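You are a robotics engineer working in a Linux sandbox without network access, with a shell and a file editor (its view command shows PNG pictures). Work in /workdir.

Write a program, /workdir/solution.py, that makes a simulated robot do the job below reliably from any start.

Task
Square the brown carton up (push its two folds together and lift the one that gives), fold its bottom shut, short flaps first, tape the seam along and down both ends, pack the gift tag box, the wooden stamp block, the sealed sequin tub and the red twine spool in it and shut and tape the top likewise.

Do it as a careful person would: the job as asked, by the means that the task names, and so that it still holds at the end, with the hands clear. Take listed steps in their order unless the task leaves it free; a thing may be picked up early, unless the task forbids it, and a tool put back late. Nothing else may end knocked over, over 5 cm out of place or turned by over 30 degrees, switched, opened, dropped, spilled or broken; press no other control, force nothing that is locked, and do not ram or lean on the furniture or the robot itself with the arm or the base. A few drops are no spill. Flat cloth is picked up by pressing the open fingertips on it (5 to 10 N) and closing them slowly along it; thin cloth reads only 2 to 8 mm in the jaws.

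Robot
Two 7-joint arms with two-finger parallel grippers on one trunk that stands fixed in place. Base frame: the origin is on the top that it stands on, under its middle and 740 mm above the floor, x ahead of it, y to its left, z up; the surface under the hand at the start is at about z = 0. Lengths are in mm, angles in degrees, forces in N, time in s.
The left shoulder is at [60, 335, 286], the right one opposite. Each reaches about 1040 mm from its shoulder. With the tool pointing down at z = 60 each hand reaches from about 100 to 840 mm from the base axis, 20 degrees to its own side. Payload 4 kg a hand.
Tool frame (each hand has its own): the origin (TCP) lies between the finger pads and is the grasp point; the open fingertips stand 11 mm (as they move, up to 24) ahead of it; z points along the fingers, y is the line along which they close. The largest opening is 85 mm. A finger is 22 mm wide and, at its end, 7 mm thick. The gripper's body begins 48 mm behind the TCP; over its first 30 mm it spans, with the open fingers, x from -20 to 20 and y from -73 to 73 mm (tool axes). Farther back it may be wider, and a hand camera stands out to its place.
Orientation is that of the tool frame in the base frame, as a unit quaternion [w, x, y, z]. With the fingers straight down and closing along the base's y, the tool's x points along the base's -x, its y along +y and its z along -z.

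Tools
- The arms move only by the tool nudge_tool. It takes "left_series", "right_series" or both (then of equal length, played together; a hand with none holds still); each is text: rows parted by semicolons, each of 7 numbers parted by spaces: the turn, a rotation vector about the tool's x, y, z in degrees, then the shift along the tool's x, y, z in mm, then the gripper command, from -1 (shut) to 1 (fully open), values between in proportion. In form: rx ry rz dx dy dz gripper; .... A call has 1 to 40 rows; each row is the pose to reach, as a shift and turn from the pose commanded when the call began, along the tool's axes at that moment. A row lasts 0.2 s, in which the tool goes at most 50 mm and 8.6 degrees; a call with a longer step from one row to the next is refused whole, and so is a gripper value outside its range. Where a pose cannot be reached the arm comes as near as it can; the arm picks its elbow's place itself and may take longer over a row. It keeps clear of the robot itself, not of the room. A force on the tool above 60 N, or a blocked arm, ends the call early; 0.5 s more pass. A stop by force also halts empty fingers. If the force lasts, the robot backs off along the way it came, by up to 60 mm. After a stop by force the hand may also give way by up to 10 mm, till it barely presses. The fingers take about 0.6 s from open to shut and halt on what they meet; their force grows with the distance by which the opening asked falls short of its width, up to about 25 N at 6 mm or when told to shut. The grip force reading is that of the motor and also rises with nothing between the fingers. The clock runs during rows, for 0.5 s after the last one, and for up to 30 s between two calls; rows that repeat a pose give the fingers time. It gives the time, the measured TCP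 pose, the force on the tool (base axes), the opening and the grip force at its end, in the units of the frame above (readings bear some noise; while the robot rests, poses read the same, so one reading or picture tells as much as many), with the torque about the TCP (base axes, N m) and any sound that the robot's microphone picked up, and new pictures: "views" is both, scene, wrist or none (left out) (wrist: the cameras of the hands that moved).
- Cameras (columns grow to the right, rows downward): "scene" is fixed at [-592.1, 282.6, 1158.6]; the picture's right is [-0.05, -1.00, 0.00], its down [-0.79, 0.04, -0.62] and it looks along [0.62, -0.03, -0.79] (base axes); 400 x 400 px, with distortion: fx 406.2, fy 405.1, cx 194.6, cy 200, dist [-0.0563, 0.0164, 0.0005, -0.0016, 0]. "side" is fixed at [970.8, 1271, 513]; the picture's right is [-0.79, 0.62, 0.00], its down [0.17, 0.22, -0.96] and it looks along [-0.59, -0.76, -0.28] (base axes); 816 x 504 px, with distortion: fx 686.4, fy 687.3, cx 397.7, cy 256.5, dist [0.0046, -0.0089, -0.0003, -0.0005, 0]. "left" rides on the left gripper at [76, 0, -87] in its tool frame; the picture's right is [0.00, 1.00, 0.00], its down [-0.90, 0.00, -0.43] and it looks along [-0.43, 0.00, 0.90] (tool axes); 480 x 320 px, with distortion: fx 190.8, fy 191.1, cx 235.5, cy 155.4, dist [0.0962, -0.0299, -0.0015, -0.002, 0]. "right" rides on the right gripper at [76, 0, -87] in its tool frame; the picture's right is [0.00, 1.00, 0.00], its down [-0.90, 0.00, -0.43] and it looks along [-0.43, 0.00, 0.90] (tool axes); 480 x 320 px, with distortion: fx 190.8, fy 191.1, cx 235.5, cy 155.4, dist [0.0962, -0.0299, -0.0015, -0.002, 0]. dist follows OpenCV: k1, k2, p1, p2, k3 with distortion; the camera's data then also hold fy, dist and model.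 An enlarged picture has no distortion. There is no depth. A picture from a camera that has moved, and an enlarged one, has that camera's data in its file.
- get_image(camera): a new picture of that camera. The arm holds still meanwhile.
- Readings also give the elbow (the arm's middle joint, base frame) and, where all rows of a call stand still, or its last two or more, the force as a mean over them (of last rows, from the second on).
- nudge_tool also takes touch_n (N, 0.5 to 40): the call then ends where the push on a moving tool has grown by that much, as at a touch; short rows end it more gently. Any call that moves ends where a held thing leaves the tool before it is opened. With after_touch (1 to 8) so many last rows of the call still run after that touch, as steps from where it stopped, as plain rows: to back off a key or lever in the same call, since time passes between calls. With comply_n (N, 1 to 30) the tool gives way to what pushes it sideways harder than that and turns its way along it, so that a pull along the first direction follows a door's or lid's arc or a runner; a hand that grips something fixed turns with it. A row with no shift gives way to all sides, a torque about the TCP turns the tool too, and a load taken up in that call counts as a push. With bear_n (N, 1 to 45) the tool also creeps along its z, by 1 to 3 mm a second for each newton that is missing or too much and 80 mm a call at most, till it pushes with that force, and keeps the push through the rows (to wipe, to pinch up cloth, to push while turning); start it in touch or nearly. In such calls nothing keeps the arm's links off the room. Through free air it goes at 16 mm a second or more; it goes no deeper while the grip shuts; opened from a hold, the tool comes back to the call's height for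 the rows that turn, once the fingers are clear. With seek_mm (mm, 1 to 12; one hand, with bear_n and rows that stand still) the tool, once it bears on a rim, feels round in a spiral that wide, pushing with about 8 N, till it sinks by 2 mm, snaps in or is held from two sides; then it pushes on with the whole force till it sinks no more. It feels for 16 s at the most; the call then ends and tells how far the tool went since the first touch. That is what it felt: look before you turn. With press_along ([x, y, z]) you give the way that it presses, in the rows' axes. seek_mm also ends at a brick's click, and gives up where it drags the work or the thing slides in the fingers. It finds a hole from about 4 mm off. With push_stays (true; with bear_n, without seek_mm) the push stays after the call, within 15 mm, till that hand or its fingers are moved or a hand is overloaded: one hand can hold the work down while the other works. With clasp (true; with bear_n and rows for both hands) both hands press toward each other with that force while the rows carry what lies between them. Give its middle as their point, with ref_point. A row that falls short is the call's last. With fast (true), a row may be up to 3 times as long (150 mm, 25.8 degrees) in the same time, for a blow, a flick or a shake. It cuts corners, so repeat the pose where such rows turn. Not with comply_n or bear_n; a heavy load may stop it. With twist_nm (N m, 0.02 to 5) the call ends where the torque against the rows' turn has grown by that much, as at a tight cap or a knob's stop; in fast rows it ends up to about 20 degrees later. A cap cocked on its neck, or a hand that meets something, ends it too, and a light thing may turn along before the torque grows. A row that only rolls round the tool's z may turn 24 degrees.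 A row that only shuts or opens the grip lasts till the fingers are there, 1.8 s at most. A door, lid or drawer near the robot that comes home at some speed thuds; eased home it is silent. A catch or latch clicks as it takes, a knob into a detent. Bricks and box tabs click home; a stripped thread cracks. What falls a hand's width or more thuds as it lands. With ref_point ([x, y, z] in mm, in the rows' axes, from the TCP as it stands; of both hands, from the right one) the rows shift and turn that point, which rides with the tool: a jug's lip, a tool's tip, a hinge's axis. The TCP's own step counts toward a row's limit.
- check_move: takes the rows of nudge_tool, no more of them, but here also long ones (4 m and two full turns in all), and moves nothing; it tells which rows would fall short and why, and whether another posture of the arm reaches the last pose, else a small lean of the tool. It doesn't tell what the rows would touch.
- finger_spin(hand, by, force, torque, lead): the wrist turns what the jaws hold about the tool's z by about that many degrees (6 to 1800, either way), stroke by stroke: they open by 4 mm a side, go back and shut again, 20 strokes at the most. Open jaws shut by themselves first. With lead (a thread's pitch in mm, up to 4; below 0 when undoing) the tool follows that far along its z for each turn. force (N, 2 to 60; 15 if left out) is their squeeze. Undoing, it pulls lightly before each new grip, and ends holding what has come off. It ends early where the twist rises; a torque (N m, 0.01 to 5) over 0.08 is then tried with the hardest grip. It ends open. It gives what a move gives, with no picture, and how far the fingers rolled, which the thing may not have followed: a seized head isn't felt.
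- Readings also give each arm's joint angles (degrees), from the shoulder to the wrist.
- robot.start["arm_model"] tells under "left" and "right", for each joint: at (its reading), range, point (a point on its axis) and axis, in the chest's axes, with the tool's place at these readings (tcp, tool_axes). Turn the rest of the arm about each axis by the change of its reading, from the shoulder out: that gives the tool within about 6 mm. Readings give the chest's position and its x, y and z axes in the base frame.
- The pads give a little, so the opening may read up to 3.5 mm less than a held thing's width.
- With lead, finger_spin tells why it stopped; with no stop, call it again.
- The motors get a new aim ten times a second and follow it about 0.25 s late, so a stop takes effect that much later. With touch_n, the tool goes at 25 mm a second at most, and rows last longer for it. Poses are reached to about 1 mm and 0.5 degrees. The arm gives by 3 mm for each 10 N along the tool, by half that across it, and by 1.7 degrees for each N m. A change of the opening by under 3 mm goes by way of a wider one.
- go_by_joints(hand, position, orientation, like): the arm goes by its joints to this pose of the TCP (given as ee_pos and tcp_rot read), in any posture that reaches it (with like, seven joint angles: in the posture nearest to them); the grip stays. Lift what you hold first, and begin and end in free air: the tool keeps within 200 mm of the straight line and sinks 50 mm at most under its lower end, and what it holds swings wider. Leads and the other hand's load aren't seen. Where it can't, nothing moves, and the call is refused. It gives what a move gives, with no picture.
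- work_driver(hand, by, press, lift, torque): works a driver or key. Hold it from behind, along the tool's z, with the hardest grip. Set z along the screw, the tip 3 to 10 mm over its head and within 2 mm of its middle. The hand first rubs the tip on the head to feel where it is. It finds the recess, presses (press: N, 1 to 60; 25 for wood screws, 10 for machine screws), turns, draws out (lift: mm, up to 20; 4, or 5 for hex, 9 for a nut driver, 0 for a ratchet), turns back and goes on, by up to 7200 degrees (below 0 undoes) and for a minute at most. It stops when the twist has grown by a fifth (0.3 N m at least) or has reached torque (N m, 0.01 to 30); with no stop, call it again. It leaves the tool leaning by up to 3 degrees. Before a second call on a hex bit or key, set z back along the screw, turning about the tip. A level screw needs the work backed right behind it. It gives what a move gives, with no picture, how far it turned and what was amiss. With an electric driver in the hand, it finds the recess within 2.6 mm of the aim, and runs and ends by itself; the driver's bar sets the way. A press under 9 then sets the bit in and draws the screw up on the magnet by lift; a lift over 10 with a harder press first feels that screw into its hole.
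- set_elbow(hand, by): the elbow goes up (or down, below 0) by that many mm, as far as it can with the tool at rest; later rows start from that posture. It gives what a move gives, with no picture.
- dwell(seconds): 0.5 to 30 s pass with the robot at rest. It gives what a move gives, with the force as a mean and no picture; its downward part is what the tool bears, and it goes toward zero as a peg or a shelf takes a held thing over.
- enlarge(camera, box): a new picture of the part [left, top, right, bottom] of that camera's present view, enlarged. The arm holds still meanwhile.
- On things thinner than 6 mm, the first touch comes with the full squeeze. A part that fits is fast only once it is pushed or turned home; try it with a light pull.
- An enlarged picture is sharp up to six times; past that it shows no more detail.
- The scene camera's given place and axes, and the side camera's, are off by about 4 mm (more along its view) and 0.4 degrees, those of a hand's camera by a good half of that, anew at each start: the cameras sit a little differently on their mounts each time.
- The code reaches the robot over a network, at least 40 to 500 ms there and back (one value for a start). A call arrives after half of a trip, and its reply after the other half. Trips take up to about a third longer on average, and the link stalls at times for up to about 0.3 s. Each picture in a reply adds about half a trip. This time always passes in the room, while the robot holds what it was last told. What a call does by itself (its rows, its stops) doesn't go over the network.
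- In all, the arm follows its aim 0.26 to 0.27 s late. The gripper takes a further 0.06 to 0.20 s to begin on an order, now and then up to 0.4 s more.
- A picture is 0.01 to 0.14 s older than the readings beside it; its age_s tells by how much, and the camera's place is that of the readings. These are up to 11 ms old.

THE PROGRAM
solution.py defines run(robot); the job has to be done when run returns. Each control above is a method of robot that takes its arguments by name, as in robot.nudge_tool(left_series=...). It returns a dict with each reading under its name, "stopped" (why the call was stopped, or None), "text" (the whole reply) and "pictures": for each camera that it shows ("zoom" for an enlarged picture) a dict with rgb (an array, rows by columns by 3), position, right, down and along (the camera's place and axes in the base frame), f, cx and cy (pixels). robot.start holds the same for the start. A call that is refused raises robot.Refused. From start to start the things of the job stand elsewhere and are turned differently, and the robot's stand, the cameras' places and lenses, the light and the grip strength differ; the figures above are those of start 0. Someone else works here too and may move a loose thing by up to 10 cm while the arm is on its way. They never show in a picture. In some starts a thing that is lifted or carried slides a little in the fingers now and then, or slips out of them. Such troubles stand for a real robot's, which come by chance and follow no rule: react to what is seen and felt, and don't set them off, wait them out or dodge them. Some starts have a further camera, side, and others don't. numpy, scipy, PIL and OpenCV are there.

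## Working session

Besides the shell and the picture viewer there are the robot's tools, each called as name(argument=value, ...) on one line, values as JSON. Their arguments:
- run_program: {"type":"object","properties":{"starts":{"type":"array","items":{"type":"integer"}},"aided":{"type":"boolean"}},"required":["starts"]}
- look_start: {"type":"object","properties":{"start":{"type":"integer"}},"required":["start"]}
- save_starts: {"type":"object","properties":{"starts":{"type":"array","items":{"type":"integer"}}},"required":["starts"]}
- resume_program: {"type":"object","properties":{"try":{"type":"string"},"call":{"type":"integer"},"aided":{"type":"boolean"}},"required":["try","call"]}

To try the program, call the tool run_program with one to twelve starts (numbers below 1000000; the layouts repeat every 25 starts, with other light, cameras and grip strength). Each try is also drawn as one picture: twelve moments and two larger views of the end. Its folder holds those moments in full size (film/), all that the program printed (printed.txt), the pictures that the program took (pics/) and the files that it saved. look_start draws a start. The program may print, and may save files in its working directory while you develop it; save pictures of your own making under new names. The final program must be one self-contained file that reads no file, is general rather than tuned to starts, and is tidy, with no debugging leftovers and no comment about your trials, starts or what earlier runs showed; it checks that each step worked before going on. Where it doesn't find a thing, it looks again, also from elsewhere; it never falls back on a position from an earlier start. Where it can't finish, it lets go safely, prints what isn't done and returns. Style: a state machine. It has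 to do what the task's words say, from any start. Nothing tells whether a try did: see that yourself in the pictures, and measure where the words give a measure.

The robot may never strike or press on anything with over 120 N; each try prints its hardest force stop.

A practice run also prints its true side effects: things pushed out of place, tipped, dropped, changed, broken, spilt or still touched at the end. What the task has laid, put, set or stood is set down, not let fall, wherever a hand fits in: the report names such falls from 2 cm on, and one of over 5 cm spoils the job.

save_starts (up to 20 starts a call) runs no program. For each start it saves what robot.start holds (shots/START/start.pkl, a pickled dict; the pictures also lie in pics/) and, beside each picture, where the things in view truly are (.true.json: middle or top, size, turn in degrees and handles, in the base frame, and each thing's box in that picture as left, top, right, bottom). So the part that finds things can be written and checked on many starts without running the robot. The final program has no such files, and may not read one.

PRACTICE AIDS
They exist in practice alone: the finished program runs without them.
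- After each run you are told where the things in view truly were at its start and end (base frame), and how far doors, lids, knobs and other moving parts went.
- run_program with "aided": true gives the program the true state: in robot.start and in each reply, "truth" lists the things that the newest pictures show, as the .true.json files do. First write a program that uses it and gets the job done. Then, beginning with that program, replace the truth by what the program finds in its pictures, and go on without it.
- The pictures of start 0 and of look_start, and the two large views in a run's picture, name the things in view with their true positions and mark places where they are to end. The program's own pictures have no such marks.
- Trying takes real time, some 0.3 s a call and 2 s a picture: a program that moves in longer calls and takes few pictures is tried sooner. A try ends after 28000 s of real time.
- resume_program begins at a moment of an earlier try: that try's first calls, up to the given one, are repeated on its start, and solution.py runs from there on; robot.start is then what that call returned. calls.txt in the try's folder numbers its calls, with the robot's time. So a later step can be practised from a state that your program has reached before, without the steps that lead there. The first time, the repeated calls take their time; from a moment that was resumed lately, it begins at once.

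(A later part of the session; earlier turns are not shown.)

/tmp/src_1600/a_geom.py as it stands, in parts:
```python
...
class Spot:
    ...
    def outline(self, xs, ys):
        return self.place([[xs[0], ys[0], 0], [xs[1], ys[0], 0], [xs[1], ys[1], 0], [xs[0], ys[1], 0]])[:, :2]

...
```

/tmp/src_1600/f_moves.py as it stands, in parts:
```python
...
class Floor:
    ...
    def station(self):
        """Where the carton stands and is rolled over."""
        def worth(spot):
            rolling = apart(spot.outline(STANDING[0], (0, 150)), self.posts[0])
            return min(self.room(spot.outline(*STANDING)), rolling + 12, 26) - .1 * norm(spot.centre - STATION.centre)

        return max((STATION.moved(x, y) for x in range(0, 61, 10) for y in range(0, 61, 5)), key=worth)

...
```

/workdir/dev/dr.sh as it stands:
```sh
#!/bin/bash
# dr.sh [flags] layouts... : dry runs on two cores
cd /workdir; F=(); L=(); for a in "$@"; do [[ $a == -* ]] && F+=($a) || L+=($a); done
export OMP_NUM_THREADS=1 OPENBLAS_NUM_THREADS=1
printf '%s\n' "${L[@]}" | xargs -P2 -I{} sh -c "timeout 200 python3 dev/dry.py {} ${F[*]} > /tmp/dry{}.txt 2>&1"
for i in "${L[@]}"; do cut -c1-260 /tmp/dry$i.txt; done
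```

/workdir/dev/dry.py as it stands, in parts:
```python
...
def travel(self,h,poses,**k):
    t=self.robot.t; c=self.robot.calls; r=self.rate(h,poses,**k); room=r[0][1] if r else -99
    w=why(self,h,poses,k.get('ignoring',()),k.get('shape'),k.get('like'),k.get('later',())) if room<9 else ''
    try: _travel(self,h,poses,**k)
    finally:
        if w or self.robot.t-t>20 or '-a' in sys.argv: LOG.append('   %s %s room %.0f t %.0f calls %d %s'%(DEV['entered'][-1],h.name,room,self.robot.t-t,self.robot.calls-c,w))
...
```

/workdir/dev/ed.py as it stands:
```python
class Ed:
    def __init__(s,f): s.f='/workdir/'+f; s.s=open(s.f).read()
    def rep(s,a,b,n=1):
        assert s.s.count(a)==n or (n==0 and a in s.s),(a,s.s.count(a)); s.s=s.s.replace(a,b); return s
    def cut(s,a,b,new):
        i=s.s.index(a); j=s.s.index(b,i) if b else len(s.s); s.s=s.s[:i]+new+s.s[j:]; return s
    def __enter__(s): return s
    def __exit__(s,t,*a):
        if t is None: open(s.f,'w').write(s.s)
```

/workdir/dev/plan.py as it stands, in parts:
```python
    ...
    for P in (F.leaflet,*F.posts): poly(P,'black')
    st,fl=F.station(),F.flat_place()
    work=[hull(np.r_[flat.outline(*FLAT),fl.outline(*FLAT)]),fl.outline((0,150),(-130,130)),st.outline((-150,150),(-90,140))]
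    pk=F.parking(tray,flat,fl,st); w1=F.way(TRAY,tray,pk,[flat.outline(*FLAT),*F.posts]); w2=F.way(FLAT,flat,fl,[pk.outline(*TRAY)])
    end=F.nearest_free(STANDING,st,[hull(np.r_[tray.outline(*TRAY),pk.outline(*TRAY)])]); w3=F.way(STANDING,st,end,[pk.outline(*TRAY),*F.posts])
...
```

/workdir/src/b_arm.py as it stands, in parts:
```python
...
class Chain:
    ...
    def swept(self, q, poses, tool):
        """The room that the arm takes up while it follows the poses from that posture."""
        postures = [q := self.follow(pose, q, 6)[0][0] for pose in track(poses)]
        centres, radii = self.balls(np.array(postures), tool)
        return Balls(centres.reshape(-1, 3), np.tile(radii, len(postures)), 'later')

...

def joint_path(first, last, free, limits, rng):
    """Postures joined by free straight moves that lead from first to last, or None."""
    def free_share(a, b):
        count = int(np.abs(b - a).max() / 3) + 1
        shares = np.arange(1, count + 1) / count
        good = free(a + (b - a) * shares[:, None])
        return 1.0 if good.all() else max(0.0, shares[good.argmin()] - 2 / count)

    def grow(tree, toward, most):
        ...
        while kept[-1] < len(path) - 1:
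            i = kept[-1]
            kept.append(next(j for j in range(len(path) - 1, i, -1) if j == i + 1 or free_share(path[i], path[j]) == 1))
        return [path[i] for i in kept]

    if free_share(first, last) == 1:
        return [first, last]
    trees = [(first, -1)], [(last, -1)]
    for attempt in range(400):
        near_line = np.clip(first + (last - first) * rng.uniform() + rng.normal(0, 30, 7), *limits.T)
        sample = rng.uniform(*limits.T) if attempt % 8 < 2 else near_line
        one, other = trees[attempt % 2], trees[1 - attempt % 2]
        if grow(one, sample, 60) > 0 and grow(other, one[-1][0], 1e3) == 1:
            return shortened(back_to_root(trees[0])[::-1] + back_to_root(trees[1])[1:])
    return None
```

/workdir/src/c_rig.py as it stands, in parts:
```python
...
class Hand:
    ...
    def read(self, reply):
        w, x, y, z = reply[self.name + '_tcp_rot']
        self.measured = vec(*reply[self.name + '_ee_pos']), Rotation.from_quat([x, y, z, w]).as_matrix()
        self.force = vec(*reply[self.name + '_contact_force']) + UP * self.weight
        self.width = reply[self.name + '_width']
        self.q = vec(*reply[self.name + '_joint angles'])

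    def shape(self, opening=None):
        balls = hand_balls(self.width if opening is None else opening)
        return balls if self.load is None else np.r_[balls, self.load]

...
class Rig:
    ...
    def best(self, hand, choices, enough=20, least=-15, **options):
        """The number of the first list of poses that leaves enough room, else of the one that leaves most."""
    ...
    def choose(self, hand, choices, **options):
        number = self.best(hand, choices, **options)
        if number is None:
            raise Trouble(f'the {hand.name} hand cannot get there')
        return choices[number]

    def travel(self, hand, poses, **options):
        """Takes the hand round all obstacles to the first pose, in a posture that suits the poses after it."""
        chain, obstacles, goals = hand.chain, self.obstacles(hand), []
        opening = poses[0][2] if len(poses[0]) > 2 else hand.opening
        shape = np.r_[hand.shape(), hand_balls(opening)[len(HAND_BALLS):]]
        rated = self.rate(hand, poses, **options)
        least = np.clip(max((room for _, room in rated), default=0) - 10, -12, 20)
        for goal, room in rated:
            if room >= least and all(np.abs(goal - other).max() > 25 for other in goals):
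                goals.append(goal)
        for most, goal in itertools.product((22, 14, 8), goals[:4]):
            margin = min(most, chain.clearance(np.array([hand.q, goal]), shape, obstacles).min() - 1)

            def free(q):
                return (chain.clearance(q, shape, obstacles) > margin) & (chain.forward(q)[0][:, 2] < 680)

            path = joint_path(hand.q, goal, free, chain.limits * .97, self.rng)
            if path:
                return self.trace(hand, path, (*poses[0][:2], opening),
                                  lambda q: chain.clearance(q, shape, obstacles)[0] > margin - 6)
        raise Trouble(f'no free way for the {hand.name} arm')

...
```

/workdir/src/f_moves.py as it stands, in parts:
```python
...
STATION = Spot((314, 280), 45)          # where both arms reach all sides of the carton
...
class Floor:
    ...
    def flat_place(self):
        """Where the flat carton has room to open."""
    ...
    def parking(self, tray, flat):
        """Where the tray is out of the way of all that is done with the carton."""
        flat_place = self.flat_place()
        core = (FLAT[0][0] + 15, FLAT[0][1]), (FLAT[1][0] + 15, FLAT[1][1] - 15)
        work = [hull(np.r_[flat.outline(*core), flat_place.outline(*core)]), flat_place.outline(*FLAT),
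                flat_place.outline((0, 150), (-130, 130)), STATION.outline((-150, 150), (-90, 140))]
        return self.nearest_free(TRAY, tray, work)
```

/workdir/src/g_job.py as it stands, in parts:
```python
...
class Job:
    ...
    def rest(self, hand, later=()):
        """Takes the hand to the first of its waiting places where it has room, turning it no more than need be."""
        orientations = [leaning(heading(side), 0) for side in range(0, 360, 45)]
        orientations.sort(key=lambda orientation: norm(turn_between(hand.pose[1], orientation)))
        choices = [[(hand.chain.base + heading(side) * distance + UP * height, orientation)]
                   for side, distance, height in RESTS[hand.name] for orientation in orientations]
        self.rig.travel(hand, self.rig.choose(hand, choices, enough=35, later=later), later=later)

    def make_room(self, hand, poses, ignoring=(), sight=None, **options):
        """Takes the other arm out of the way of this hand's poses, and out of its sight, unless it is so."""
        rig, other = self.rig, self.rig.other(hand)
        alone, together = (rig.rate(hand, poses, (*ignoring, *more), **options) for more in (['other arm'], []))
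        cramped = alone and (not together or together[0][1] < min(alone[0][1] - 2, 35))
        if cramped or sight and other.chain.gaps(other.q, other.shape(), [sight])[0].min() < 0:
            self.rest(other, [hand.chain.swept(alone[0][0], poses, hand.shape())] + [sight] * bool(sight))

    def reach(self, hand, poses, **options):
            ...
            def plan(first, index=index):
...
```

```bash
cd /workdir && python3 - <<'E'
exec(open('/workdir/dev/ed.py').read())
with Ed('src/b_arm.py') as e:
    e.rep("def joint_path(first, last, free, limits, rng):","def joint_path(first, last, free, limits, attempts, rng):").rep("range(400)","range(attempts)")
with Ed('src/c_rig.py') as e:
    e.rep("for most, goal in itertools.product((22, 14, 8), goals[:4]):","for (most, attempts), goal in itertools.product(((22, 400), (14, 1000), (10, 4000)), goals[:4]):").rep("chain.limits * .97, self.rng","chain.limits * .97, attempts, self.rng")
E
dev/dr.sh 6 23 3 7 9 11 12 19
```

```text
6 cpu 49 ['tilt 0', 'tilt 0', '== over at call 447, t 952 finish']
   bring_gun right room 21 t 27 calls 7 
23 cpu 53 ['tilt 0', 'tilt 0', '== over at call 470, t 1008 finish']
   bring_gun right room 21 t 22 calls 6 
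   put_gun_down left room 19 t 21 calls 10 
   return_gun right room 50 t 23 calls 11 
3 cpu 28 ['tilt 0', 'tilt 0', '== over at call 398, t 845 finish']
   roll left room 50 t 21 calls 8 
7 cpu 27 ['tilt 0', 'looking for the gift tag box: no free way for the right arm', 'tilt 0', '== over at call 378, t 822 finish']
   pack right room -15 t 0 calls 0 -14 later ball 31 step 0/1 [ -94  -14 -171   88   -2   78   13]
   pack left room -2 t 3 calls 1 -2 leaflet ball 30 step 0/4 [ 58  54  62  80 -36  84  50]
   make_way right room -2 t 3 calls 1 -2 other arm ball 34 step 11/12 [-104  -59 -134   31  -38   98   -9]
9 cpu 25 ['tilt 0', 'tilt 0', '== over at call 374, t 787 finish']

11 cpu 24 ['tilt 0', 'tilt 0', '== over at call 366, t 773 finish']
   square_up left room -9 t 5 calls 2 -9 sealed sequin tub ball 23 step 15/16 [120 -34 110 119  40  56 -78]
12 cpu 37 ['tilt 0', 'tilt 0', '== over at call 391, t 828 finish']
   roll left room 50 t 22 calls 10 
19 cpu 38 ['tilt 0', 'tilt 0', '== over at call 407, t 855 finish']
   pack left room 25 t 21 calls 8 
```

```bash
cd /workdir && python3 - <<'E'
exec(open('/workdir/dev/ed.py').read())
with Ed('src/f_moves.py') as e:
    e.rep("flat_place.outline((0, 150), (-130, 130)), STATION","flat_place.outline((0, 150), (-130, 130)), flat_place.outline((0, 190), (-30, 30)),\n                STATION")
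with Ed('dev/plan.py') as e:
    e.rep("st,fl=F.station(),","st,fl=STATION,").rep("F.parking(tray,flat,fl,st)","F.parking(tray,flat)")
with Ed('src/g_job.py') as e:
    e.rep('''            self.rest(other, [hand.chain.swept(alone[0][0], poses, hand.shape())] + [sight] * bool(sight))
''','''            for q, _ in alone[:12:3]:
                later = [hand.chain.swept(q, poses, hand.shape())] + [sight] * bool(sight)
                if self.rest(other, later):
                    return
''')
    e.rep('''        self.rig.travel(hand, self.rig.choose(hand, choices, enough=35, later=later), later=later)
''','''        number = self.rig.best(hand, choices, enough=35, least=10, later=later)
        if number is not None:
            self.rig.travel(hand, choices[number], later=later)
        return number is not None
''')
E
python3 dev/plan.py | cut -c1-110; python3 dev/build.py truth tries=2
```

```text
0 st [420.  24.] 85 flat [420.  24.] 45.0 16 park 184 0 ways 44 14 46 end 122 cpu 1.5
1 st [420.  24.] 21 flat [585. -16.] 45.0 14 park 303 0 ways 14 10 21 end 120 cpu 2.8
2 st [420.  24.] 28 flat [420. -12.] 49.0 14 park 100 15 ways 119 14 28 end 80 cpu 1.7
3 st [420.  24.] 41 flat [420.   4.] 45.0 14 park 233 30 ways 25 14 41 end 200 cpu 3.2
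4 st [420.  24.] -18 flat [615. -56.] 45.0 15 park 303 0 ways 11 14 -18 end 100 cpu 3.1
5 st [420.  24.] -9 flat [615. -48.] 45.0 17 park 301 30 ways 26 17 -9 end 102 cpu 3.2
6 st [420.  24.] 43 flat [420.  24.] 45.0 43 park 323 -45 ways -2 25 21 end 323 cpu 5.2
7 st [420.  24.] 41 flat [420.   4.] 45.0 14 park 382 15 ways 10 14 29 end 152 cpu 3.5
8 st [420.  24.] 4 flat [600. -32.] 45.0 15 park 361 0 ways 19 15 4 end 82 cpu 3.2
9 st [420.  24.] 41 flat [420.   4.] 45.0 14 park 120 0 ways 117 14 41 end 60 cpu 1.6
10 st [420.  24.] 6 flat [600. -32.] 45.0 16 park 345 0 ways 137 16 6 end 0 cpu 2.9
11 st [420.  24.] 59 flat [420.  20.] 45.0 16 park 102 0 ways 78 0 59 end 45 cpu 1.5
12 st [420.  24.] 41 flat [420.   4.] 45.0 14 park 172 30 ways 88 14 41 end 140 cpu 2.4
13 st [420.  24.] 41 flat [420.   4.] 45.0 14 park 100 0 ways 106 14 41 end 20 cpu 1.5
14 st [420.  24.] 33 flat [420.  -4.] 45.0 15 park 89 0 ways 94 15 33 end 20 cpu 1.4
15 st [420.  24.] 41 flat [420.   4.] 45.0 14 park 160 0 ways 18 14 41 end 100 cpu 2.0
16 st [420.  24.] -10 flat [615. -48.] 45.0 16 park 301 15 ways 17 7 -10 end 120 cpu 3.3
17 st [420.  24.] 41 flat [420.   4.] 45.0 14 park 190 45 ways 101 14 41 end 60 cpu 2.4
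18 st [420.  24.] 78 flat [420.  24.] 45.0 27 park 63 -15 ways 178 27 78 end 20 cpu 1.5
19 st [420.  24.] 41 flat [420.   4.] 45.0 14 park 242 30 ways 9 14 35 end 220 cpu 3.4
20 st [420.  24.] 41 flat [420.   4.] 45.0 14 park 172 45 ways 95 14 21 end 82 cpu 2.5
21 st [420.  24.] 41 flat [420.   4.] 45.0 14 park 206 45 ways 115 14 41 end 60 cpu 2.5
22 st [420.  24.] -27 flat [615. -64.] 45.0 15 park 362 0 ways 89 15 -27 end 40 cpu 3.3
23 st [420.  24.] 43 flat [420.  24.] 45.0 43 park 333 15 ways 15 9 12 end 340 cpu 5.0
24 st [420.  24.] 55 flat [420.  16.] 45.0 16 park 89 -15 ways 172 16 15 end 57 cpu 1.2
```

run_program(starts=[100,101,103,104,106,107,111,112,115,119,122,123], aided=true)

```text
start 100: the program ran to its end; ended at 136 s after 67 calls; force stops 1, the hardest at 89 N; side effects: order tray was pushed out of place; picture: runs/063_start100/film.png
truly, at the start (base frame, mm): brown carton middle [171.0, 193.0, 2.0], turned -127.0 degrees; gift tag box middle [254.0, 456.0, 20.0], turned 63.0 degrees; brown carton inside top [135.0, 219.0, 79.0], turned -127.0 degrees; wooden stamp block middle [378.0, 331.0, 16.0], turned 56.0 degrees; sealed sequin tub middle [421.0, 414.0, 29.0], turned 60.0 degrees; red twine spool middle [332.0, 421.0, 34.0], turned -120.0 degrees; carton leaflet middle [384.0, -11.0, 133.0], turned -144.0 degrees; order tray middle [332.0, 410.0, 5.0], turned 60.0 degrees; brown carton back top flap middle [151.0, 19.0, 11.0], turned to 0.0 degrees (shut 90.0, open 0.0)
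truly, at the end (base frame, mm): brown carton middle [306.0, 278.0, 2.0], turned -134.0 degrees; gift tag box middle [354.0, 610.0, 20.0], turned 63.0 degrees; brown carton inside top [274.0, 308.0, 79.0], turned -134.0 degrees; wooden stamp block middle [479.0, 487.0, 16.0], turned 56.0 degrees; sealed sequin tub middle [521.0, 568.0, 29.0], turned 60.0 degrees; red twine spool middle [433.0, 576.0, 34.0], turned -120.0 degrees; brown carton left wall middle [371.0, 345.0, 77.0], turned to 76.1 degrees (shut 90.0, open 0.0); brown carton left top flap middle [432.0, 286.0, 77.0], turned to 0.3 degrees (shut 90.0, open 0.0); brown carton left bottom flap middle [310.0, 404.0, 77.0], turned to 0.0 degrees (shut 90.0, open 0.0); brown carton back wall middle [281.0, 252.0, 151.0], turned to 103.9 degrees (shut 90.0, open 0.0); brown carton back top flap middle [345.0, 190.0, 151.0], turned to 0.1 degrees (shut 90.0, open 0.0); brown carton back bottom flap middle [217.0, 313.0, 151.0], turned to 0.1 degrees (shut 90.0, open 0.0); brown carton front top flap middle [370.0, 216.0, 2.0], turned to 0.3 degrees (shut 90.0, open 0.0); brown carton front bottom flap middle [242.0, 339.0, 2.0], turned to 0.2 degrees (shut 90.0, open 0.0); brown carton right bottom flap middle [155.0, 243.0, 76.0], turned to 0.1 degrees (shut 90.0, open 0.0); order tray middle [432.0, 565.0, 5.0], turned 60.0 degrees
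truly, parts that move: brown carton back top flap turns from 90 (shut) to 0 (open) degrees: 0 at the start, 0 to 0.1 on the way, 0.1 at the end; brown carton left wall turns from 90 (shut) to 0 (open) degrees: 2 at the start, 2 to 135 on the way, 76.1 at the end; brown carton left top flap turns from 90 (shut) to 0 (open) degrees: 0 at the start, 0 to 0.3 on the way, 0.3 at the end; brown carton front top flap turns from 90 (shut) to 0 (open) degrees: 0 at the start, 0 to 0.3 on the way, 0.3 at the end; brown carton left bottom flap turns from 90 (shut) to 0 (open) degrees: 0 at the start, 0 to 0 on the way, 0 at the end; brown carton front bottom flap turns from 90 (shut) to 0 (open) degrees: 0 at the start, 0 to 0.2 on the way, 0.2 at the end; brown carton back wall turns from 90 (shut) to 0 (open) degrees: 178 at the start, 45 to 178 on the way, 103.9 at the end; brown carton back bottom flap turns from 90 (shut) to 0 (open) degrees: 0 at the start, 0 to 0.1 on the way, 0.1 at the end
square_up: stopped in row 28 (right hand): the arm was blocked (hand on something outside)
square_up: stopped in row 3 (left hand): the force on the tool passed its limit at 89 N (the readings are from after the stop)
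== over at call 67, t 136 square_up

start 101: the program ran to its end; ended at 187 s after 86 calls; force stops 1, the hardest at 60 N; side effects: order tray was pushed out of place; picture: runs/063_start101/film.png
truly, at the start (base frame, mm): brown carton middle [158.0, 198.0, 2.0], turned -152.0 degrees; gift tag box middle [536.0, 421.0, 20.0], turned -93.0 degrees; brown carton inside top [137.0, 237.0, 79.0], turned -152.0 degrees; wooden stamp block middle [372.0, 485.0, 16.0], turned -100.0 degrees; sealed sequin tub middle [367.0, 392.0, 29.0], turned -96.0 degrees; red twine spool middle [450.0, 421.0, 34.0], turned 84.0 degrees; order tray middle [446.0, 431.0, 5.0], turned -96.0 degrees; carton leaflet middle [313.0, -52.0, 133.0], turned -124.0 degrees; brown carton left bottom flap middle [150.0, 289.0, 8.0], turned to 0.0 degrees (shut 90.0, open 0.0); brown carton left wall middle [189.0, 214.0, 8.0], turned to 2.0 degrees (shut 90.0, open 0.0)
truly, at the end (base frame, mm): brown carton middle [382.0, 395.0, 2.0], turned -135.0 degrees; gift tag box middle [719.0, 182.0, 20.0], turned -93.0 degrees; brown carton inside top [350.0, 426.0, 79.0], turned -135.0 degrees; wooden stamp block middle [554.0, 245.0, 16.0], turned -100.0 degrees; sealed sequin tub middle [549.0, 152.0, 29.0], turned -96.0 degrees; red twine spool middle [633.0, 181.0, 34.0], turned 84.0 degrees; brown carton right bottom flap middle [197.0, 330.0, 38.0], turned to -0.1 degrees (shut 90.0, open 0.0); brown carton back wall middle [288.0, 301.0, 77.0], turned to 151.6 degrees (shut 90.0, open 0.0); brown carton left wall middle [414.0, 426.0, 41.0], turned to 28.4 degrees (shut 90.0, open 0.0); brown carton back bottom flap middle [226.0, 364.0, 77.0], turned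 to 0.6 degrees (shut 90.0, open 0.0); brown carton left bottom flap middle [354.0, 487.0, 41.0], turned to -0.3 degrees (shut 90.0, open 0.0); brown carton right top flap middle [317.0, 210.0, 38.0], turned to 0.1 degrees (shut 90.0, open 0.0); brown carton left top flap middle [474.0, 366.0, 41.0], turned to -0.3 degrees (shut 90.0, open 0.0); brown carton back top flap middle [351.0, 239.0, 77.0], turned to -0.3 degrees (shut 90.0, open 0.0); brown carton front bottom flap middle [319.0, 458.0, 2.0], turned to 0.1 degrees (shut 90.0, open 0.0); brown carton front top flap middle [444.0, 332.0, 2.0], turned to 0.1 degrees (shut 90.0, open 0.0)
truly, parts that move: brown carton left bottom flap turns from 90 (shut) to 0 (open) degrees: 0 at the start, -0.3 to 0 on the way, -0.3 at the end; brown carton left wall turns from 90 (shut) to 0 (open) degrees: 2 at the start, 2 to 135 on the way, 28.4 at the end; brown carton left top flap turns from 90 (shut) to 0 (open) degrees: 0 at the start, -0.3 to 0 on the way, -0.3 at the end; brown carton front top flap turns from 90 (shut) to 0 (open) degrees: 0 at the start, 0 to 0.1 on the way, 0.1 at the end; brown carton front bottom flap turns from 90 (shut) to 0 (open) degrees: 0 at the start, 0 to 0.1 on the way, 0.1 at the end; brown carton right bottom flap turns from 90 (shut) to 0 (open) degrees: -0 at the start, -0.1 to 0.2 on the way, -0.1 at the end; brown carton back wall turns from 90 (shut) to 0 (open) degrees: 178 at the start, 45 to 178 on the way, 151.6 at the end; brown carton back bottom flap turns from 90 (shut) to 0 (open) degrees: 0 at the start, 0 to 0.6 on the way, 0.6 at the end
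square_up: stopped in row 31 (right hand): the arm was blocked
square_up: stopped in row 3 (right hand): the force on the tool passed its limit at 60 N (the readings are from after the stop)
== over at call 86, t 187 square_up

start 103: the program ran to its end; ended at 151 s after 69 calls; force stops 1, the hardest at 65 N; side effects: order tray was pushed out of place; picture: runs/063_start103/film.png
truly, at the start (base frame, mm): brown carton middle [113.0, 198.0, 2.0], turned -135.0 degrees; gift tag box middle [264.0, 372.0, 20.0], turned 107.0 degrees; brown carton inside top [82.0, 230.0, 79.0], turned -135.0 degrees; wooden stamp block middle [440.0, 370.0, 16.0], turned 100.0 degrees; sealed sequin tub middle [412.0, 459.0, 29.0], turned 104.0 degrees; red twine spool middle [344.0, 402.0, 34.0], turned -76.0 degrees; carton leaflet middle [325.0, -14.0, 133.0], turned -135.0 degrees; order tray middle [351.0, 394.0, 5.0], turned 104.0 degrees
truly, at the end (base frame, mm): brown carton middle [282.0, 293.0, 2.0], turned -133.0 degrees; gift tag box middle [302.0, 576.0, 20.0], turned 118.0 degrees; brown carton inside top [249.0, 323.0, 79.0], turned -133.0 degrees; wooden stamp block middle [475.0, 606.0, 16.0], turned 110.0 degrees; sealed sequin tub middle [431.0, 690.0, 29.0], turned 115.0 degrees; red twine spool middle [375.0, 621.0, 34.0], turned -65.0 degrees; brown carton left wall middle [354.0, 370.0, 79.0], turned to 85.3 degrees (shut 90.0, open 0.0); brown carton left top flap middle [416.0, 311.0, 79.0], turned to 0.0 degrees (shut 90.0, open 0.0); brown carton left bottom flap middle [292.0, 428.0, 79.0], turned to 0.1 degrees (shut 90.0, open 0.0); brown carton back wall middle [273.0, 284.0, 155.0], turned to 94.7 degrees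 (shut 90.0, open 0.0); brown carton back top flap middle [338.0, 223.0, 155.0], turned to 0.1 degrees (shut 90.0, open 0.0); brown carton back bottom flap middle [209.0, 345.0, 155.0], turned to 0.1 degrees (shut 90.0, open 0.0); brown carton front top flap middle [346.0, 232.0, 2.0], turned to 0.3 degrees (shut 90.0, open 0.0); brown carton right wall middle [201.0, 207.0, 78.0], turned to 85.3 degrees (shut 90.0, open 0.0); brown carton front bottom flap middle [217.0, 354.0, 2.0], turned to 0.3 degrees (shut 90.0, open 0.0); brown carton right bottom flap middle [139.0, 265.0, 78.0], turned to 0.0 degrees (shut 90.0, open 0.0)
truly, parts that move: brown carton left top flap turns from 90 (shut) to 0 (open) degrees: 0 at the start, 0 to 0 on the way, 0 at the end; brown carton left wall turns from 90 (shut) to 0 (open) degrees: 2 at the start, 2 to 135 on the way, 85.3 at the end; brown carton front top flap turns from 90 (shut) to 0 (open) degrees: 0 at the start, 0 to 0.3 on the way, 0.3 at the end; brown carton left bottom flap turns from 90 (shut) to 0 (open) degrees: 0 at the start, 0 to 0.1 on the way, 0.1 at the end; brown carton back bottom flap turns from 90 (shut) to 0 (open) degrees: 0 at the start, 0 to 0.1 on the way, 0.1 at the end; brown carton back wall turns from 90 (shut) to 0 (open) degrees: 178 at the start, 45 to 178 on the way, 94.7 at the end; brown carton back top flap turns from 90 (shut) to 0 (open) degrees: 0 at the start, 0 to 0.1 on the way, 0.1 at the end; brown carton front bottom flap turns from 90 (shut) to 0 (open) degrees: 0 at the start, 0 to 0.3 on the way, 0.3 at the end
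square_up: stopped in row 28 (right hand): the arm was blocked
square_up: stopped in row 3 (left hand): the force on the tool passed its limit at 65 N (the readings are from after the stop)
== over at call 69, t 151 square_up

start 104: the program ran to its end; ended at 780 s after 334 calls; force stops 1, the hardest at 64 N; side effects: order tray was pushed out of place; picture: runs/063_start104/film.png
truly, at the start (base frame, mm): brown carton middle [118.0, 186.0, 2.0], turned -123.0 degrees; gift tag box middle [426.0, 335.0, 20.0], turned -138.0 degrees; brown carton inside top [80.0, 210.0, 79.0], turned -123.0 degrees; wooden stamp block middle [354.0, 496.0, 16.0], turned -145.0 degrees; sealed sequin tub middle [285.0, 433.0, 29.0], turned -141.0 degrees; red twine spool middle [365.0, 395.0, 34.0], turned 39.0 degrees; carton leaflet middle [277.0, -33.0, 133.0], turned -124.0 degrees; order tray middle [370.0, 405.0, 5.0], turned -141.0 degrees; brown carton back top flap middle [110.0, 12.0, 11.0], turned to 0.0 degrees (shut 90.0, open 0.0)
truly, at the end (base frame, mm): brown carton middle [378.0, 226.0, 52.0], turned -140.0 degrees; gift tag box middle [363.0, 315.0, 23.0], turned 40.0 degrees; brown carton inside top [328.0, 284.0, 8.0], turned -140.0 degrees; wooden stamp block middle [369.0, 320.0, 51.0], turned -140.0 degrees; sealed sequin tub middle [264.0, 229.0, 32.0], turned -109.0 degrees; red twine spool middle [304.0, 263.0, 36.0], turned 40.0 degrees; brown carton right top flap middle [242.0, 210.0, 137.0], turned to 1.4 degrees (shut 90.0, open 0.0); brown carton left top flap middle [410.0, 354.0, 137.0], turned to 1.3 degrees (shut 90.0, open 0.0); brown carton back top flap middle [274.0, 338.0, 141.0], turned to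 1.2 degrees (shut 90.0, open 0.0); brown carton front top flap middle [377.0, 227.0, 141.0], turned to 2.8 degrees (shut 90.0, open 0.0); brown carton right wall middle [241.0, 210.0, 52.0], turned to 87.5 degrees (shut 90.0, open 0.0); brown carton left wall middle [411.0, 355.0, 52.0], turned to 87.5 degrees (shut 90.0, open 0.0); brown carton back wall middle [274.0, 339.0, 52.0], turned to 92.5 degrees (shut 90.0, open 0.0); brown carton right bottom flap middle [269.0, 236.0, 5.0], turned to 89.7 degrees (shut 90.0, open 0.0); brown carton left bottom flap middle [383.0, 329.0, 5.0], turned to 89.7 degrees (shut 90.0, open 0.0); brown carton back bottom flap middle [299.0, 310.0, 2.0], turned to 90.0 degrees (shut 90.0, open 0.0)
truly, parts that move: brown carton back top flap turns from 90 (shut) to 0 (open) degrees: 0 at the start, -2.3 to 1.6 on the way, 1.2 at the end; brown carton left top flap turns from 90 (shut) to 0 (open) degrees: 0 at the start, 0 to 2.4 on the way, 1.3 at the end; brown carton left wall turns from 90 (shut) to 0 (open) degrees: 2 at the start, 2 to 135.1 on the way, 87.5 at the end; brown carton front top flap turns from 90 (shut) to 0 (open) degrees: 0 at the start, 0 to 8.6 on the way, 2.8 at the end; brown carton left bottom flap turns from 90 (shut) to 0 (open) degrees: 0 at the start, 0 to 134.8 on the way, 89.7 at the end; brown carton front bottom flap turns from 90 (shut) to 0 (open) degrees: 0 at the start, 0 to 90.3 on the way, 90 at the end; brown carton back wall turns from 90 (shut) to 0 (open) degrees: 178 at the start, 45 to 178 on the way, 92.5 at the end; brown carton back bottom flap turns from 90 (shut) to 0 (open) degrees: 0 at the start, -0.4 to 90.4 on the way, 90 at the end
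fold_short: stopped in row 23 (right hand): the arm was blocked
fold_short: stopped in row 17 (right hand): the force on the tool passed its limit at 64 N (the readings are from after the stop)
== over at call 334, t 780 fold_short

start 106: the program ran to its end; ended at 354 s after 177 calls; force stops 0; side effects: order tray was pushed out of place; picture: runs/063_start106/film.png
truly, at the start (base frame, mm): gift tag box middle [340.0, 172.0, 20.0], turned -140.0 degrees; brown carton inside top [121.0, -122.0, 79.0], turned -100.0 degrees; wooden stamp block middle [274.0, 335.0, 16.0], turned -147.0 degrees; sealed sequin tub middle [203.0, 275.0, 29.0], turned -143.0 degrees; red twine spool middle [281.0, 234.0, 34.0], turned 37.0 degrees; carton leaflet middle [461.0, -212.0, 133.0], turned -97.0 degrees; brown carton left top flap middle [255.0, -111.0, 8.0], turned to 0.0 degrees (shut 90.0, open 0.0); brown carton front top flap middle [252.0, -146.0, 2.0], turned to 0.0 degrees (shut 90.0, open 0.0); order tray middle [286.0, 244.0, 5.0], turned -143.0 degrees; brown carton back top flap middle [226.0, -293.0, 11.0], turned to 0.0 degrees (shut 90.0, open 0.0); brown carton left wall middle [171.0, -96.0, 8.0], turned to 2.0 degrees (shut 90.0, open 0.0); brown carton right top flap middle [215.0, -327.0, 4.0], turned to -0.0 degrees (shut 90.0, open 0.0); brown carton back wall middle [138.0, -278.0, 11.0], turned to 178.0 degrees (shut 90.0, open 0.0); brown carton right wall middle [132.0, -312.0, 4.0], turned to 2.0 degrees (shut 90.0, open 0.0)
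truly, at the end (base frame, mm): gift tag box middle [577.0, 36.0, 20.0], turned 172.0 degrees; wooden stamp block middle [652.0, 194.0, 16.0], turned 165.0 degrees; sealed sequin tub middle [561.0, 207.0, 29.0], turned 169.0 degrees; red twine spool middle [584.0, 122.0, 34.0], turned -11.0 degrees; brown carton back top flap middle [263.0, 288.0, 11.0], turned to 0.5 degrees (shut 90.0, open 0.0); brown carton right top flap middle [228.0, 290.0, 4.0], turned to -0.0 degrees (shut 90.0, open 0.0); brown carton front top flap middle [413.0, 299.0, 2.0], turned to 0.1 degrees (shut 90.0, open 0.0); brown carton back wall middle [257.0, 377.0, 11.0], turned to 178.0 degrees (shut 90.0, open 0.0); brown carton right wall middle [221.0, 374.0, 4.0], turned to 2.0 degrees (shut 90.0, open 0.0); brown carton left top flap middle [447.0, 306.0, 8.0], turned to 0.0 degrees (shut 90.0, open 0.0); brown carton left wall middle [441.0, 390.0, 8.0], turned to 2.0 degrees (shut 90.0, open 0.0); brown carton back bottom flap middle [250.0, 466.0, 11.0], turned to 0.0 degrees (shut 90.0, open 0.0); brown carton right bottom flap middle [215.0, 459.0, 4.0], turned to 0.0 degrees (shut 90.0, open 0.0); brown carton front bottom flap middle [400.0, 476.0, 2.0], turned to 0.1 degrees (shut 90.0, open 0.0); brown carton left bottom flap middle [435.0, 475.0, 8.0], turned to 0.0 degrees (shut 90.0, open 0.0); order tray middle [596.0, 125.0, 5.0], turned 169.0 degrees
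truly, parts that move: brown carton left top flap turns from 90 (shut) to 0 (open) degrees: 0 at the start, 0 to 0 on the way, 0 at the end; brown carton front top flap turns from 90 (shut) to 0 (open) degrees: 0 at the start, 0 to 0.1 on the way, 0.1 at the end; brown carton back top flap turns from 90 (shut) to 0 (open) degrees: 0 at the start, 0 to 0.6 on the way, 0.5 at the end; brown carton left wall turns from 90 (shut) to 0 (open) degrees: 2 at the start, 2 to 2 on the way, 2 at the end; brown carton right top flap turns from 90 (shut) to 0 (open) degrees: -0 at the start, -0.1 to -0 on the way, -0 at the end; brown carton back wall turns from 90 (shut) to 0 (open) degrees: 178 at the start, 178 to 178 on the way, 178 at the end; brown carton right wall turns from 90 (shut) to 0 (open) degrees: 2 at the start, 2 to 2 on the way, 2 at the end; brown carton right bottom flap turns from 90 (shut) to 0 (open) degrees: -0 at the start, -0 to -0 on the way, 0 at the end
place_flat: the fingertips do not meet the carton
place_flat: the fingertips do not meet the carton
== over at call 177, t 354 place_flat

start 107: the program ran to its end; ended at 147 s after 62 calls; force stops 1, the hardest at 91 N; side effects: order tray was pushed out of place; picture: runs/063_start107/film.png
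truly, at the start (base frame, mm): brown carton middle [78.0, 163.0, 2.0], turned -135.0 degrees; gift tag box middle [242.0, 450.0, 20.0], turned 120.0 degrees; brown carton inside top [46.0, 194.0, 79.0], turned -135.0 degrees; wooden stamp block middle [413.0, 488.0, 16.0], turned 113.0 degrees; sealed sequin tub middle [366.0, 569.0, 29.0], turned 117.0 degrees; red twine spool middle [313.0, 498.0, 34.0], turned -63.0 degrees; carton leaflet middle [290.0, -49.0, 133.0], turned -135.0 degrees; order tray middle [322.0, 491.0, 5.0], turned 117.0 degrees
truly, at the end (base frame, mm): brown carton middle [280.0, 300.0, 2.0], turned -134.0 degrees; gift tag box middle [499.0, 137.0, 20.0], turned 135.0 degrees; brown carton inside top [247.0, 330.0, 79.0], turned -134.0 degrees; wooden stamp block middle [655.0, 217.0, 16.0], turned 128.0 degrees; sealed sequin tub middle [589.0, 283.0, 29.0], turned 132.0 degrees; red twine spool middle [555.0, 201.0, 34.0], turned -48.0 degrees; brown carton left wall middle [352.0, 375.0, 79.0], turned to 84.3 degrees (shut 90.0, open 0.0); brown carton left top flap middle [413.0, 316.0, 79.0], turned to 0.0 degrees (shut 90.0, open 0.0); brown carton left bottom flap middle [291.0, 434.0, 79.0], turned to 0.0 degrees (shut 90.0, open 0.0); brown carton back wall middle [269.0, 289.0, 155.0], turned to 95.7 degrees (shut 90.0, open 0.0); brown carton back top flap middle [333.0, 227.0, 155.0], turned to 0.3 degrees (shut 90.0, open 0.0); brown carton back bottom flap middle [205.0, 351.0, 155.0], turned to 0.1 degrees (shut 90.0, open 0.0); brown carton front top flap middle [343.0, 238.0, 2.0], turned to 0.4 degrees (shut 90.0, open 0.0); brown carton right wall middle [197.0, 214.0, 78.0], turned to 84.3 degrees (shut 90.0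, open 0.0); brown carton front bottom flap middle [216.0, 361.0, 2.0], turned to 0.3 degrees (shut 90.0, open 0.0); brown carton right top flap middle [258.0, 155.0, 78.0], turned to -0.0 degrees (shut 90.0, open 0.0)
truly, parts that move: brown carton left top flap turns from 90 (shut) to 0 (open) degrees: 0 at the start, 0 to 0 on the way, 0 at the end; brown carton left wall turns from 90 (shut) to 0 (open) degrees: 2 at the start, 2 to 135 on the way, 84.3 at the end; brown carton front top flap turns from 90 (shut) to 0 (open) degrees: 0 at the start, 0 to 0.4 on the way, 0.4 at the end; brown carton back bottom flap turns from 90 (shut) to 0 (open) degrees: 0 at the start, 0 to 0.1 on the way, 0.1 at the end; brown carton back wall turns from 90 (shut) to 0 (open) degrees: 178 at the start, 45 to 178 on the way, 95.7 at the end; brown carton back top flap turns from 90 (shut) to 0 (open) degrees: 0 at the start, 0 to 0.3 on the way, 0.3 at the end; brown carton front bottom flap turns from 90 (shut) to 0 (open) degrees: 0 at the start, 0 to 0.3 on the way, 0.3 at the end; brown carton left bottom flap turns from 90 (shut) to 0 (open) degrees: 0 at the start, 0 to 0 on the way, 0 at the end
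square_up: stopped in row 28 (right hand): the arm was blocked (hand on something outside)
square_up: stopped in row 3 (left hand): the force on the tool passed its limit at 91 N (the readings are from after the stop)
== over at call 62, t 147 square_up

start 111: the program ran to its end; ended at 509 s after 247 calls; force stops 0; side effects: order tray was pushed out of place; picture: runs/063_start111/film.png
truly, at the start (base frame, mm): brown carton middle [158.0, 187.0, 2.0], turned -120.0 degrees; gift tag box middle [540.0, 281.0, 20.0], turned -148.0 degrees; brown carton inside top [119.0, 209.0, 79.0], turned -120.0 degrees; wooden stamp block middle [498.0, 452.0, 16.0], turned -155.0 degrees; sealed sequin tub middle [419.0, 403.0, 29.0], turned -151.0 degrees; red twine spool middle [491.0, 351.0, 34.0], turned 29.0 degrees; carton leaflet middle [315.0, -55.0, 133.0], turned -134.0 degrees; order tray middle [497.0, 360.0, 5.0], turned -151.0 degrees; brown carton back top flap middle [161.0, 13.0, 11.0], turned to -0.0 degrees (shut 90.0, open 0.0)
truly, at the end (base frame, mm): brown carton middle [374.0, 221.0, 52.0], turned -136.0 degrees; gift tag box middle [627.0, 335.0, 20.0], turned -148.0 degrees; brown carton inside top [321.0, 277.0, 8.0], turned -136.0 degrees; wooden stamp block middle [583.0, 504.0, 16.0], turned -155.0 degrees; sealed sequin tub middle [505.0, 456.0, 29.0], turned -151.0 degrees; red twine spool middle [576.0, 406.0, 34.0], turned 29.0 degrees; order tray middle [583.0, 413.0, 5.0], turned -151.0 degrees; brown carton right top flap middle [238.0, 197.0, 137.0], turned to -0.0 degrees (shut 90.0, open 0.0); brown carton left wall middle [399.0, 352.0, 52.0], turned to 87.5 degrees (shut 90.0, open 0.0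); brown carton left top flap middle [399.0, 352.0, 137.0], turned to 0.2 degrees (shut 90.0, open 0.0); brown carton back top flap middle [264.0, 327.0, 141.0], turned to 1.3 degrees (shut 90.0, open 0.0); brown carton front top flap middle [374.0, 222.0, 141.0], turned to 1.3 degrees (shut 90.0, open 0.0); brown carton right wall middle [238.0, 197.0, 52.0], turned to 87.5 degrees (shut 90.0, open 0.0); brown carton left bottom flap middle [373.0, 324.0, 6.0], turned to 89.8 degrees (shut 90.0, open 0.0); brown carton front bottom flap middle [348.0, 249.0, 2.0], turned to 90.1 degrees (shut 90.0, open 0.0); brown carton back wall middle [263.0, 327.0, 52.0], turned to 92.5 degrees (shut 90.0, open 0.0)
truly, parts that move: brown carton back top flap turns from 90 (shut) to 0 (open) degrees: -0 at the start, -2.3 to 2.3 on the way, 1.3 at the end; brown carton left top flap turns from 90 (shut) to 0 (open) degrees: 0 at the start, 0 to 0.2 on the way, 0.2 at the end; brown carton left wall turns from 90 (shut) to 0 (open) degrees: 2 at the start, 2 to 135.1 on the way, 87.5 at the end; brown carton front top flap turns from 90 (shut) to 0 (open) degrees: 0 at the start, -0.5 to 5.2 on the way, 1.3 at the end; brown carton left bottom flap turns from 90 (shut) to 0 (open) degrees: 0 at the start, 0 to 133.8 on the way, 89.8 at the end; brown carton front bottom flap turns from 90 (shut) to 0 (open) degrees: 0 at the start, 0 to 90.2 on the way, 90.1 at the end; brown carton back bottom flap turns from 90 (shut) to 0 (open) degrees: 0 at the start, -0.2 to 90.3 on the way, 90 at the end; brown carton back wall turns from 90 (shut) to 0 (open) degrees: 178 at the start, 45 to 178 on the way, 92.5 at the end
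pack: the fingers land on something beside the gift tag box
pack: the fingers land on something beside the gift tag box
== over at call 247, t 509 pack

start 112: the program ran to its end; ended at 184 s after 76 calls; force stops 1, the hardest at 73 N; side effects: order tray was pushed out of place; picture: runs/063_start112/film.png
truly, at the start (base frame, mm): brown carton middle [113.0, 198.0, 2.0], turned -135.0 degrees; gift tag box middle [383.0, 548.0, 20.0], turned -2.0 degrees; brown carton inside top [82.0, 230.0, 79.0], turned -135.0 degrees; wooden stamp block middle [323.0, 382.0, 16.0], turned -9.0 degrees; sealed sequin tub middle [416.0, 379.0, 29.0], turned -5.0 degrees; red twine spool middle [385.0, 462.0, 34.0], turned 175.0 degrees; carton leaflet middle [325.0, -14.0, 133.0], turned -135.0 degrees; order tray middle [375.0, 458.0, 5.0], turned -5.0 degrees
truly, at the end (base frame, mm): brown carton middle [290.0, 297.0, 2.0], turned -141.0 degrees; gift tag box middle [506.0, 568.0, 20.0], turned 28.0 degrees; brown carton inside top [261.0, 332.0, 79.0], turned -141.0 degrees; wooden stamp block middle [536.0, 395.0, 16.0], turned 21.0 degrees; sealed sequin tub middle [618.0, 438.0, 29.0], turned 25.0 degrees; red twine spool middle [550.0, 495.0, 34.0], turned -155.0 degrees; brown carton left wall middle [371.0, 364.0, 79.0], turned to 85.0 degrees (shut 90.0, open 0.0); brown carton left bottom flap middle [318.0, 430.0, 79.0], turned to 0.0 degrees (shut 90.0, open 0.0); brown carton left top flap middle [425.0, 298.0, 79.0], turned to 0.2 degrees (shut 90.0, open 0.0); brown carton back wall middle [280.0, 289.0, 155.0], turned to 95.0 degrees (shut 90.0, open 0.0); brown carton back bottom flap middle [223.0, 358.0, 155.0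], turned to 0.1 degrees (shut 90.0, open 0.0); brown carton back top flap middle [336.0, 220.0, 155.0], turned to 0.1 degrees (shut 90.0, open 0.0); brown carton front bottom flap middle [233.0, 366.0, 2.0], turned to 0.7 degrees (shut 90.0, open 0.0); brown carton front top flap middle [346.0, 229.0, 3.0], turned to 1.1 degrees (shut 90.0, open 0.0); brown carton right wall middle [198.0, 223.0, 78.0], turned to 85.0 degrees (shut 90.0, open 0.0); brown carton right top flap middle [251.0, 157.0, 78.0], turned to -0.0 degrees (shut 90.0, open 0.0)
truly, parts that move: brown carton left top flap turns from 90 (shut) to 0 (open) degrees: 0 at the start, 0 to 0.2 on the way, 0.2 at the end; brown carton left wall turns from 90 (shut) to 0 (open) degrees: 2 at the start, 2 to 135 on the way, 85 at the end; brown carton front top flap turns from 90 (shut) to 0 (open) degrees: 0 at the start, 0 to 1.1 on the way, 1.1 at the end; brown carton left bottom flap turns from 90 (shut) to 0 (open) degrees: 0 at the start, 0 to 0 on the way, 0 at the end; brown carton back bottom flap turns from 90 (shut) to 0 (open) degrees: 0 at the start, 0 to 0.1 on the way, 0.1 at the end; brown carton back wall turns from 90 (shut) to 0 (open) degrees: 178 at the start, 45 to 178 on the way, 95 at the end; brown carton back top flap turns from 90 (shut) to 0 (open) degrees: 0 at the start, 0 to 0.1 on the way, 0.1 at the end; brown carton front bottom flap turns from 90 (shut) to 0 (open) degrees: 0 at the start, 0 to 0.7 on the way, 0.7 at the end
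square_up: stopped in row 28 (right hand): the arm was blocked (hand on something outside)
square_up: stopped in row 3 (left hand): the force on the tool passed its limit at 73 N (the readings are from after the stop)
== over at call 76, t 184 square_up

start 115: the program ran to its end; ended at 150 s after 68 calls; force stops 1, the hardest at 64 N; side effects: order tray was pushed out of place; picture: runs/063_start115/film.png
truly, at the start (base frame, mm): brown carton middle [113.0, 198.0, 2.0], turned -135.0 degrees; gift tag box middle [388.0, 410.0, 20.0], turned 44.0 degrees; brown carton inside top [82.0, 230.0, 79.0], turned -135.0 degrees; wooden stamp block middle [465.0, 252.0, 16.0], turned 37.0 degrees; sealed sequin tub middle [532.0, 317.0, 29.0], turned 41.0 degrees; red twine spool middle [451.0, 353.0, 34.0], turned -139.0 degrees; carton leaflet middle [325.0, -14.0, 133.0], turned -135.0 degrees; order tray middle [447.0, 342.0, 5.0], turned 41.0 degrees
truly, at the end (base frame, mm): brown carton middle [292.0, 296.0, 2.0], turned -140.0 degrees; gift tag box middle [503.0, 545.0, 20.0], turned 44.0 degrees; brown carton inside top [264.0, 330.0, 79.0], turned -140.0 degrees; wooden stamp block middle [581.0, 387.0, 16.0], turned 37.0 degrees; sealed sequin tub middle [648.0, 452.0, 29.0], turned 41.0 degrees; red twine spool middle [566.0, 487.0, 34.0], turned -139.0 degrees; brown carton left wall middle [374.0, 364.0, 79.0], turned to 85.5 degrees (shut 90.0, open 0.0); brown carton left bottom flap middle [319.0, 429.0, 79.0], turned to 0.0 degrees (shut 90.0, open 0.0); brown carton left top flap middle [428.0, 299.0, 79.0], turned to 0.0 degrees (shut 90.0, open 0.0); brown carton back wall middle [284.0, 288.0, 155.0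], turned to 94.5 degrees (shut 90.0, open 0.0); brown carton back bottom flap middle [226.0, 356.0, 155.0], turned to 0.1 degrees (shut 90.0, open 0.0); brown carton back top flap middle [341.0, 220.0, 155.0], turned to 0.1 degrees (shut 90.0, open 0.0); brown carton front bottom flap middle [235.0, 364.0, 2.0], turned to 0.3 degrees (shut 90.0, open 0.0); brown carton front top flap middle [350.0, 228.0, 2.0], turned to 1.0 degrees (shut 90.0, open 0.0); brown carton right wall middle [202.0, 220.0, 78.0], turned to 85.5 degrees (shut 90.0, open 0.0); brown carton right top flap middle [257.0, 155.0, 78.0], turned to -0.0 degrees (shut 90.0, open 0.0)
truly, parts that move: brown carton left top flap turns from 90 (shut) to 0 (open) degrees: 0 at the start, 0 to 0 on the way, 0 at the end; brown carton left wall turns from 90 (shut) to 0 (open) degrees: 2 at the start, 2 to 135 on the way, 85.5 at the end; brown carton front top flap turns from 90 (shut) to 0 (open) degrees: 0 at the start, 0 to 1 on the way, 1 at the end; brown carton left bottom flap turns from 90 (shut) to 0 (open) degrees: 0 at the start, 0 to 0 on the way, 0 at the end; brown carton back bottom flap turns from 90 (shut) to 0 (open) degrees: 0 at the start, 0 to 0.1 on the way, 0.1 at the end; brown carton back wall turns from 90 (shut) to 0 (open) degrees: 178 at the start, 45 to 178 on the way, 94.5 at the end; brown carton back top flap turns from 90 (shut) to 0 (open) degrees: 0 at the start, 0 to 0.1 on the way, 0.1 at the end; brown carton front bottom flap turns from 90 (shut) to 0 (open) degrees: 0 at the start, 0 to 0.3 on the way, 0.3 at the end
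square_up: stopped in row 28 (right hand): the arm was blocked
square_up: stopped in row 3 (left hand): the force on the tool passed its limit at 64 N (the readings are from after the stop)
== over at call 68, t 150 square_up

start 119: the program ran to its end; ended at 533 s after 256 calls; force stops 0; side effects: order tray was pushed out of place; picture: runs/063_start119/film.png
truly, at the start (base frame, mm): brown carton middle [113.0, 198.0, 2.0], turned -135.0 degrees; gift tag box middle [311.0, 314.0, 20.0], turned 179.0 degrees; brown carton inside top [82.0, 230.0, 79.0], turned -135.0 degrees; wooden stamp block middle [368.0, 481.0, 16.0], turned 172.0 degrees; sealed sequin tub middle [275.0, 482.0, 29.0], turned 176.0 degrees; red twine spool middle [307.0, 399.0, 34.0], turned -4.0 degrees; carton leaflet middle [325.0, -14.0, 133.0], turned -135.0 degrees; order tray middle [317.0, 404.0, 5.0], turned 176.0 degrees
truly, at the end (base frame, mm): brown carton middle [376.0, 223.0, 52.0], turned -134.0 degrees; gift tag box middle [580.0, 406.0, 20.0], turned -151.0 degrees; brown carton inside top [321.0, 277.0, 8.0], turned -134.0 degrees; wooden stamp block middle [547.0, 578.0, 16.0], turned -158.0 degrees; sealed sequin tub middle [465.0, 533.0, 29.0], turned -154.0 degrees; red twine spool middle [534.0, 479.0, 34.0], turned 26.0 degrees; order tray middle [541.0, 487.0, 5.0], turned -154.0 degrees; brown carton right top flap middle [241.0, 194.0, 137.0], turned to -0.0 degrees (shut 90.0, open 0.0); brown carton left wall middle [396.0, 355.0, 52.0], turned to 87.6 degrees (shut 90.0, open 0.0); brown carton left top flap middle [396.0, 355.0, 137.0], turned to 0.0 degrees (shut 90.0, open 0.0); brown carton left bottom flap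 middle [371.0, 327.0, 6.0], turned to 89.8 degrees (shut 90.0, open 0.0); brown carton back top flap middle [262.0, 325.0, 141.0], turned to 1.3 degrees (shut 90.0, open 0.0); brown carton front top flap middle [375.0, 224.0, 141.0], turned to 1.3 degrees (shut 90.0, open 0.0); brown carton right wall middle [241.0, 194.0, 52.0], turned to 87.6 degrees (shut 90.0, open 0.0); brown carton front bottom flap middle [348.0, 250.0, 2.0], turned to 90.1 degrees (shut 90.0, open 0.0); carton leaflet middle [325.0, -14.0, 133.0], turned -135.0 degrees
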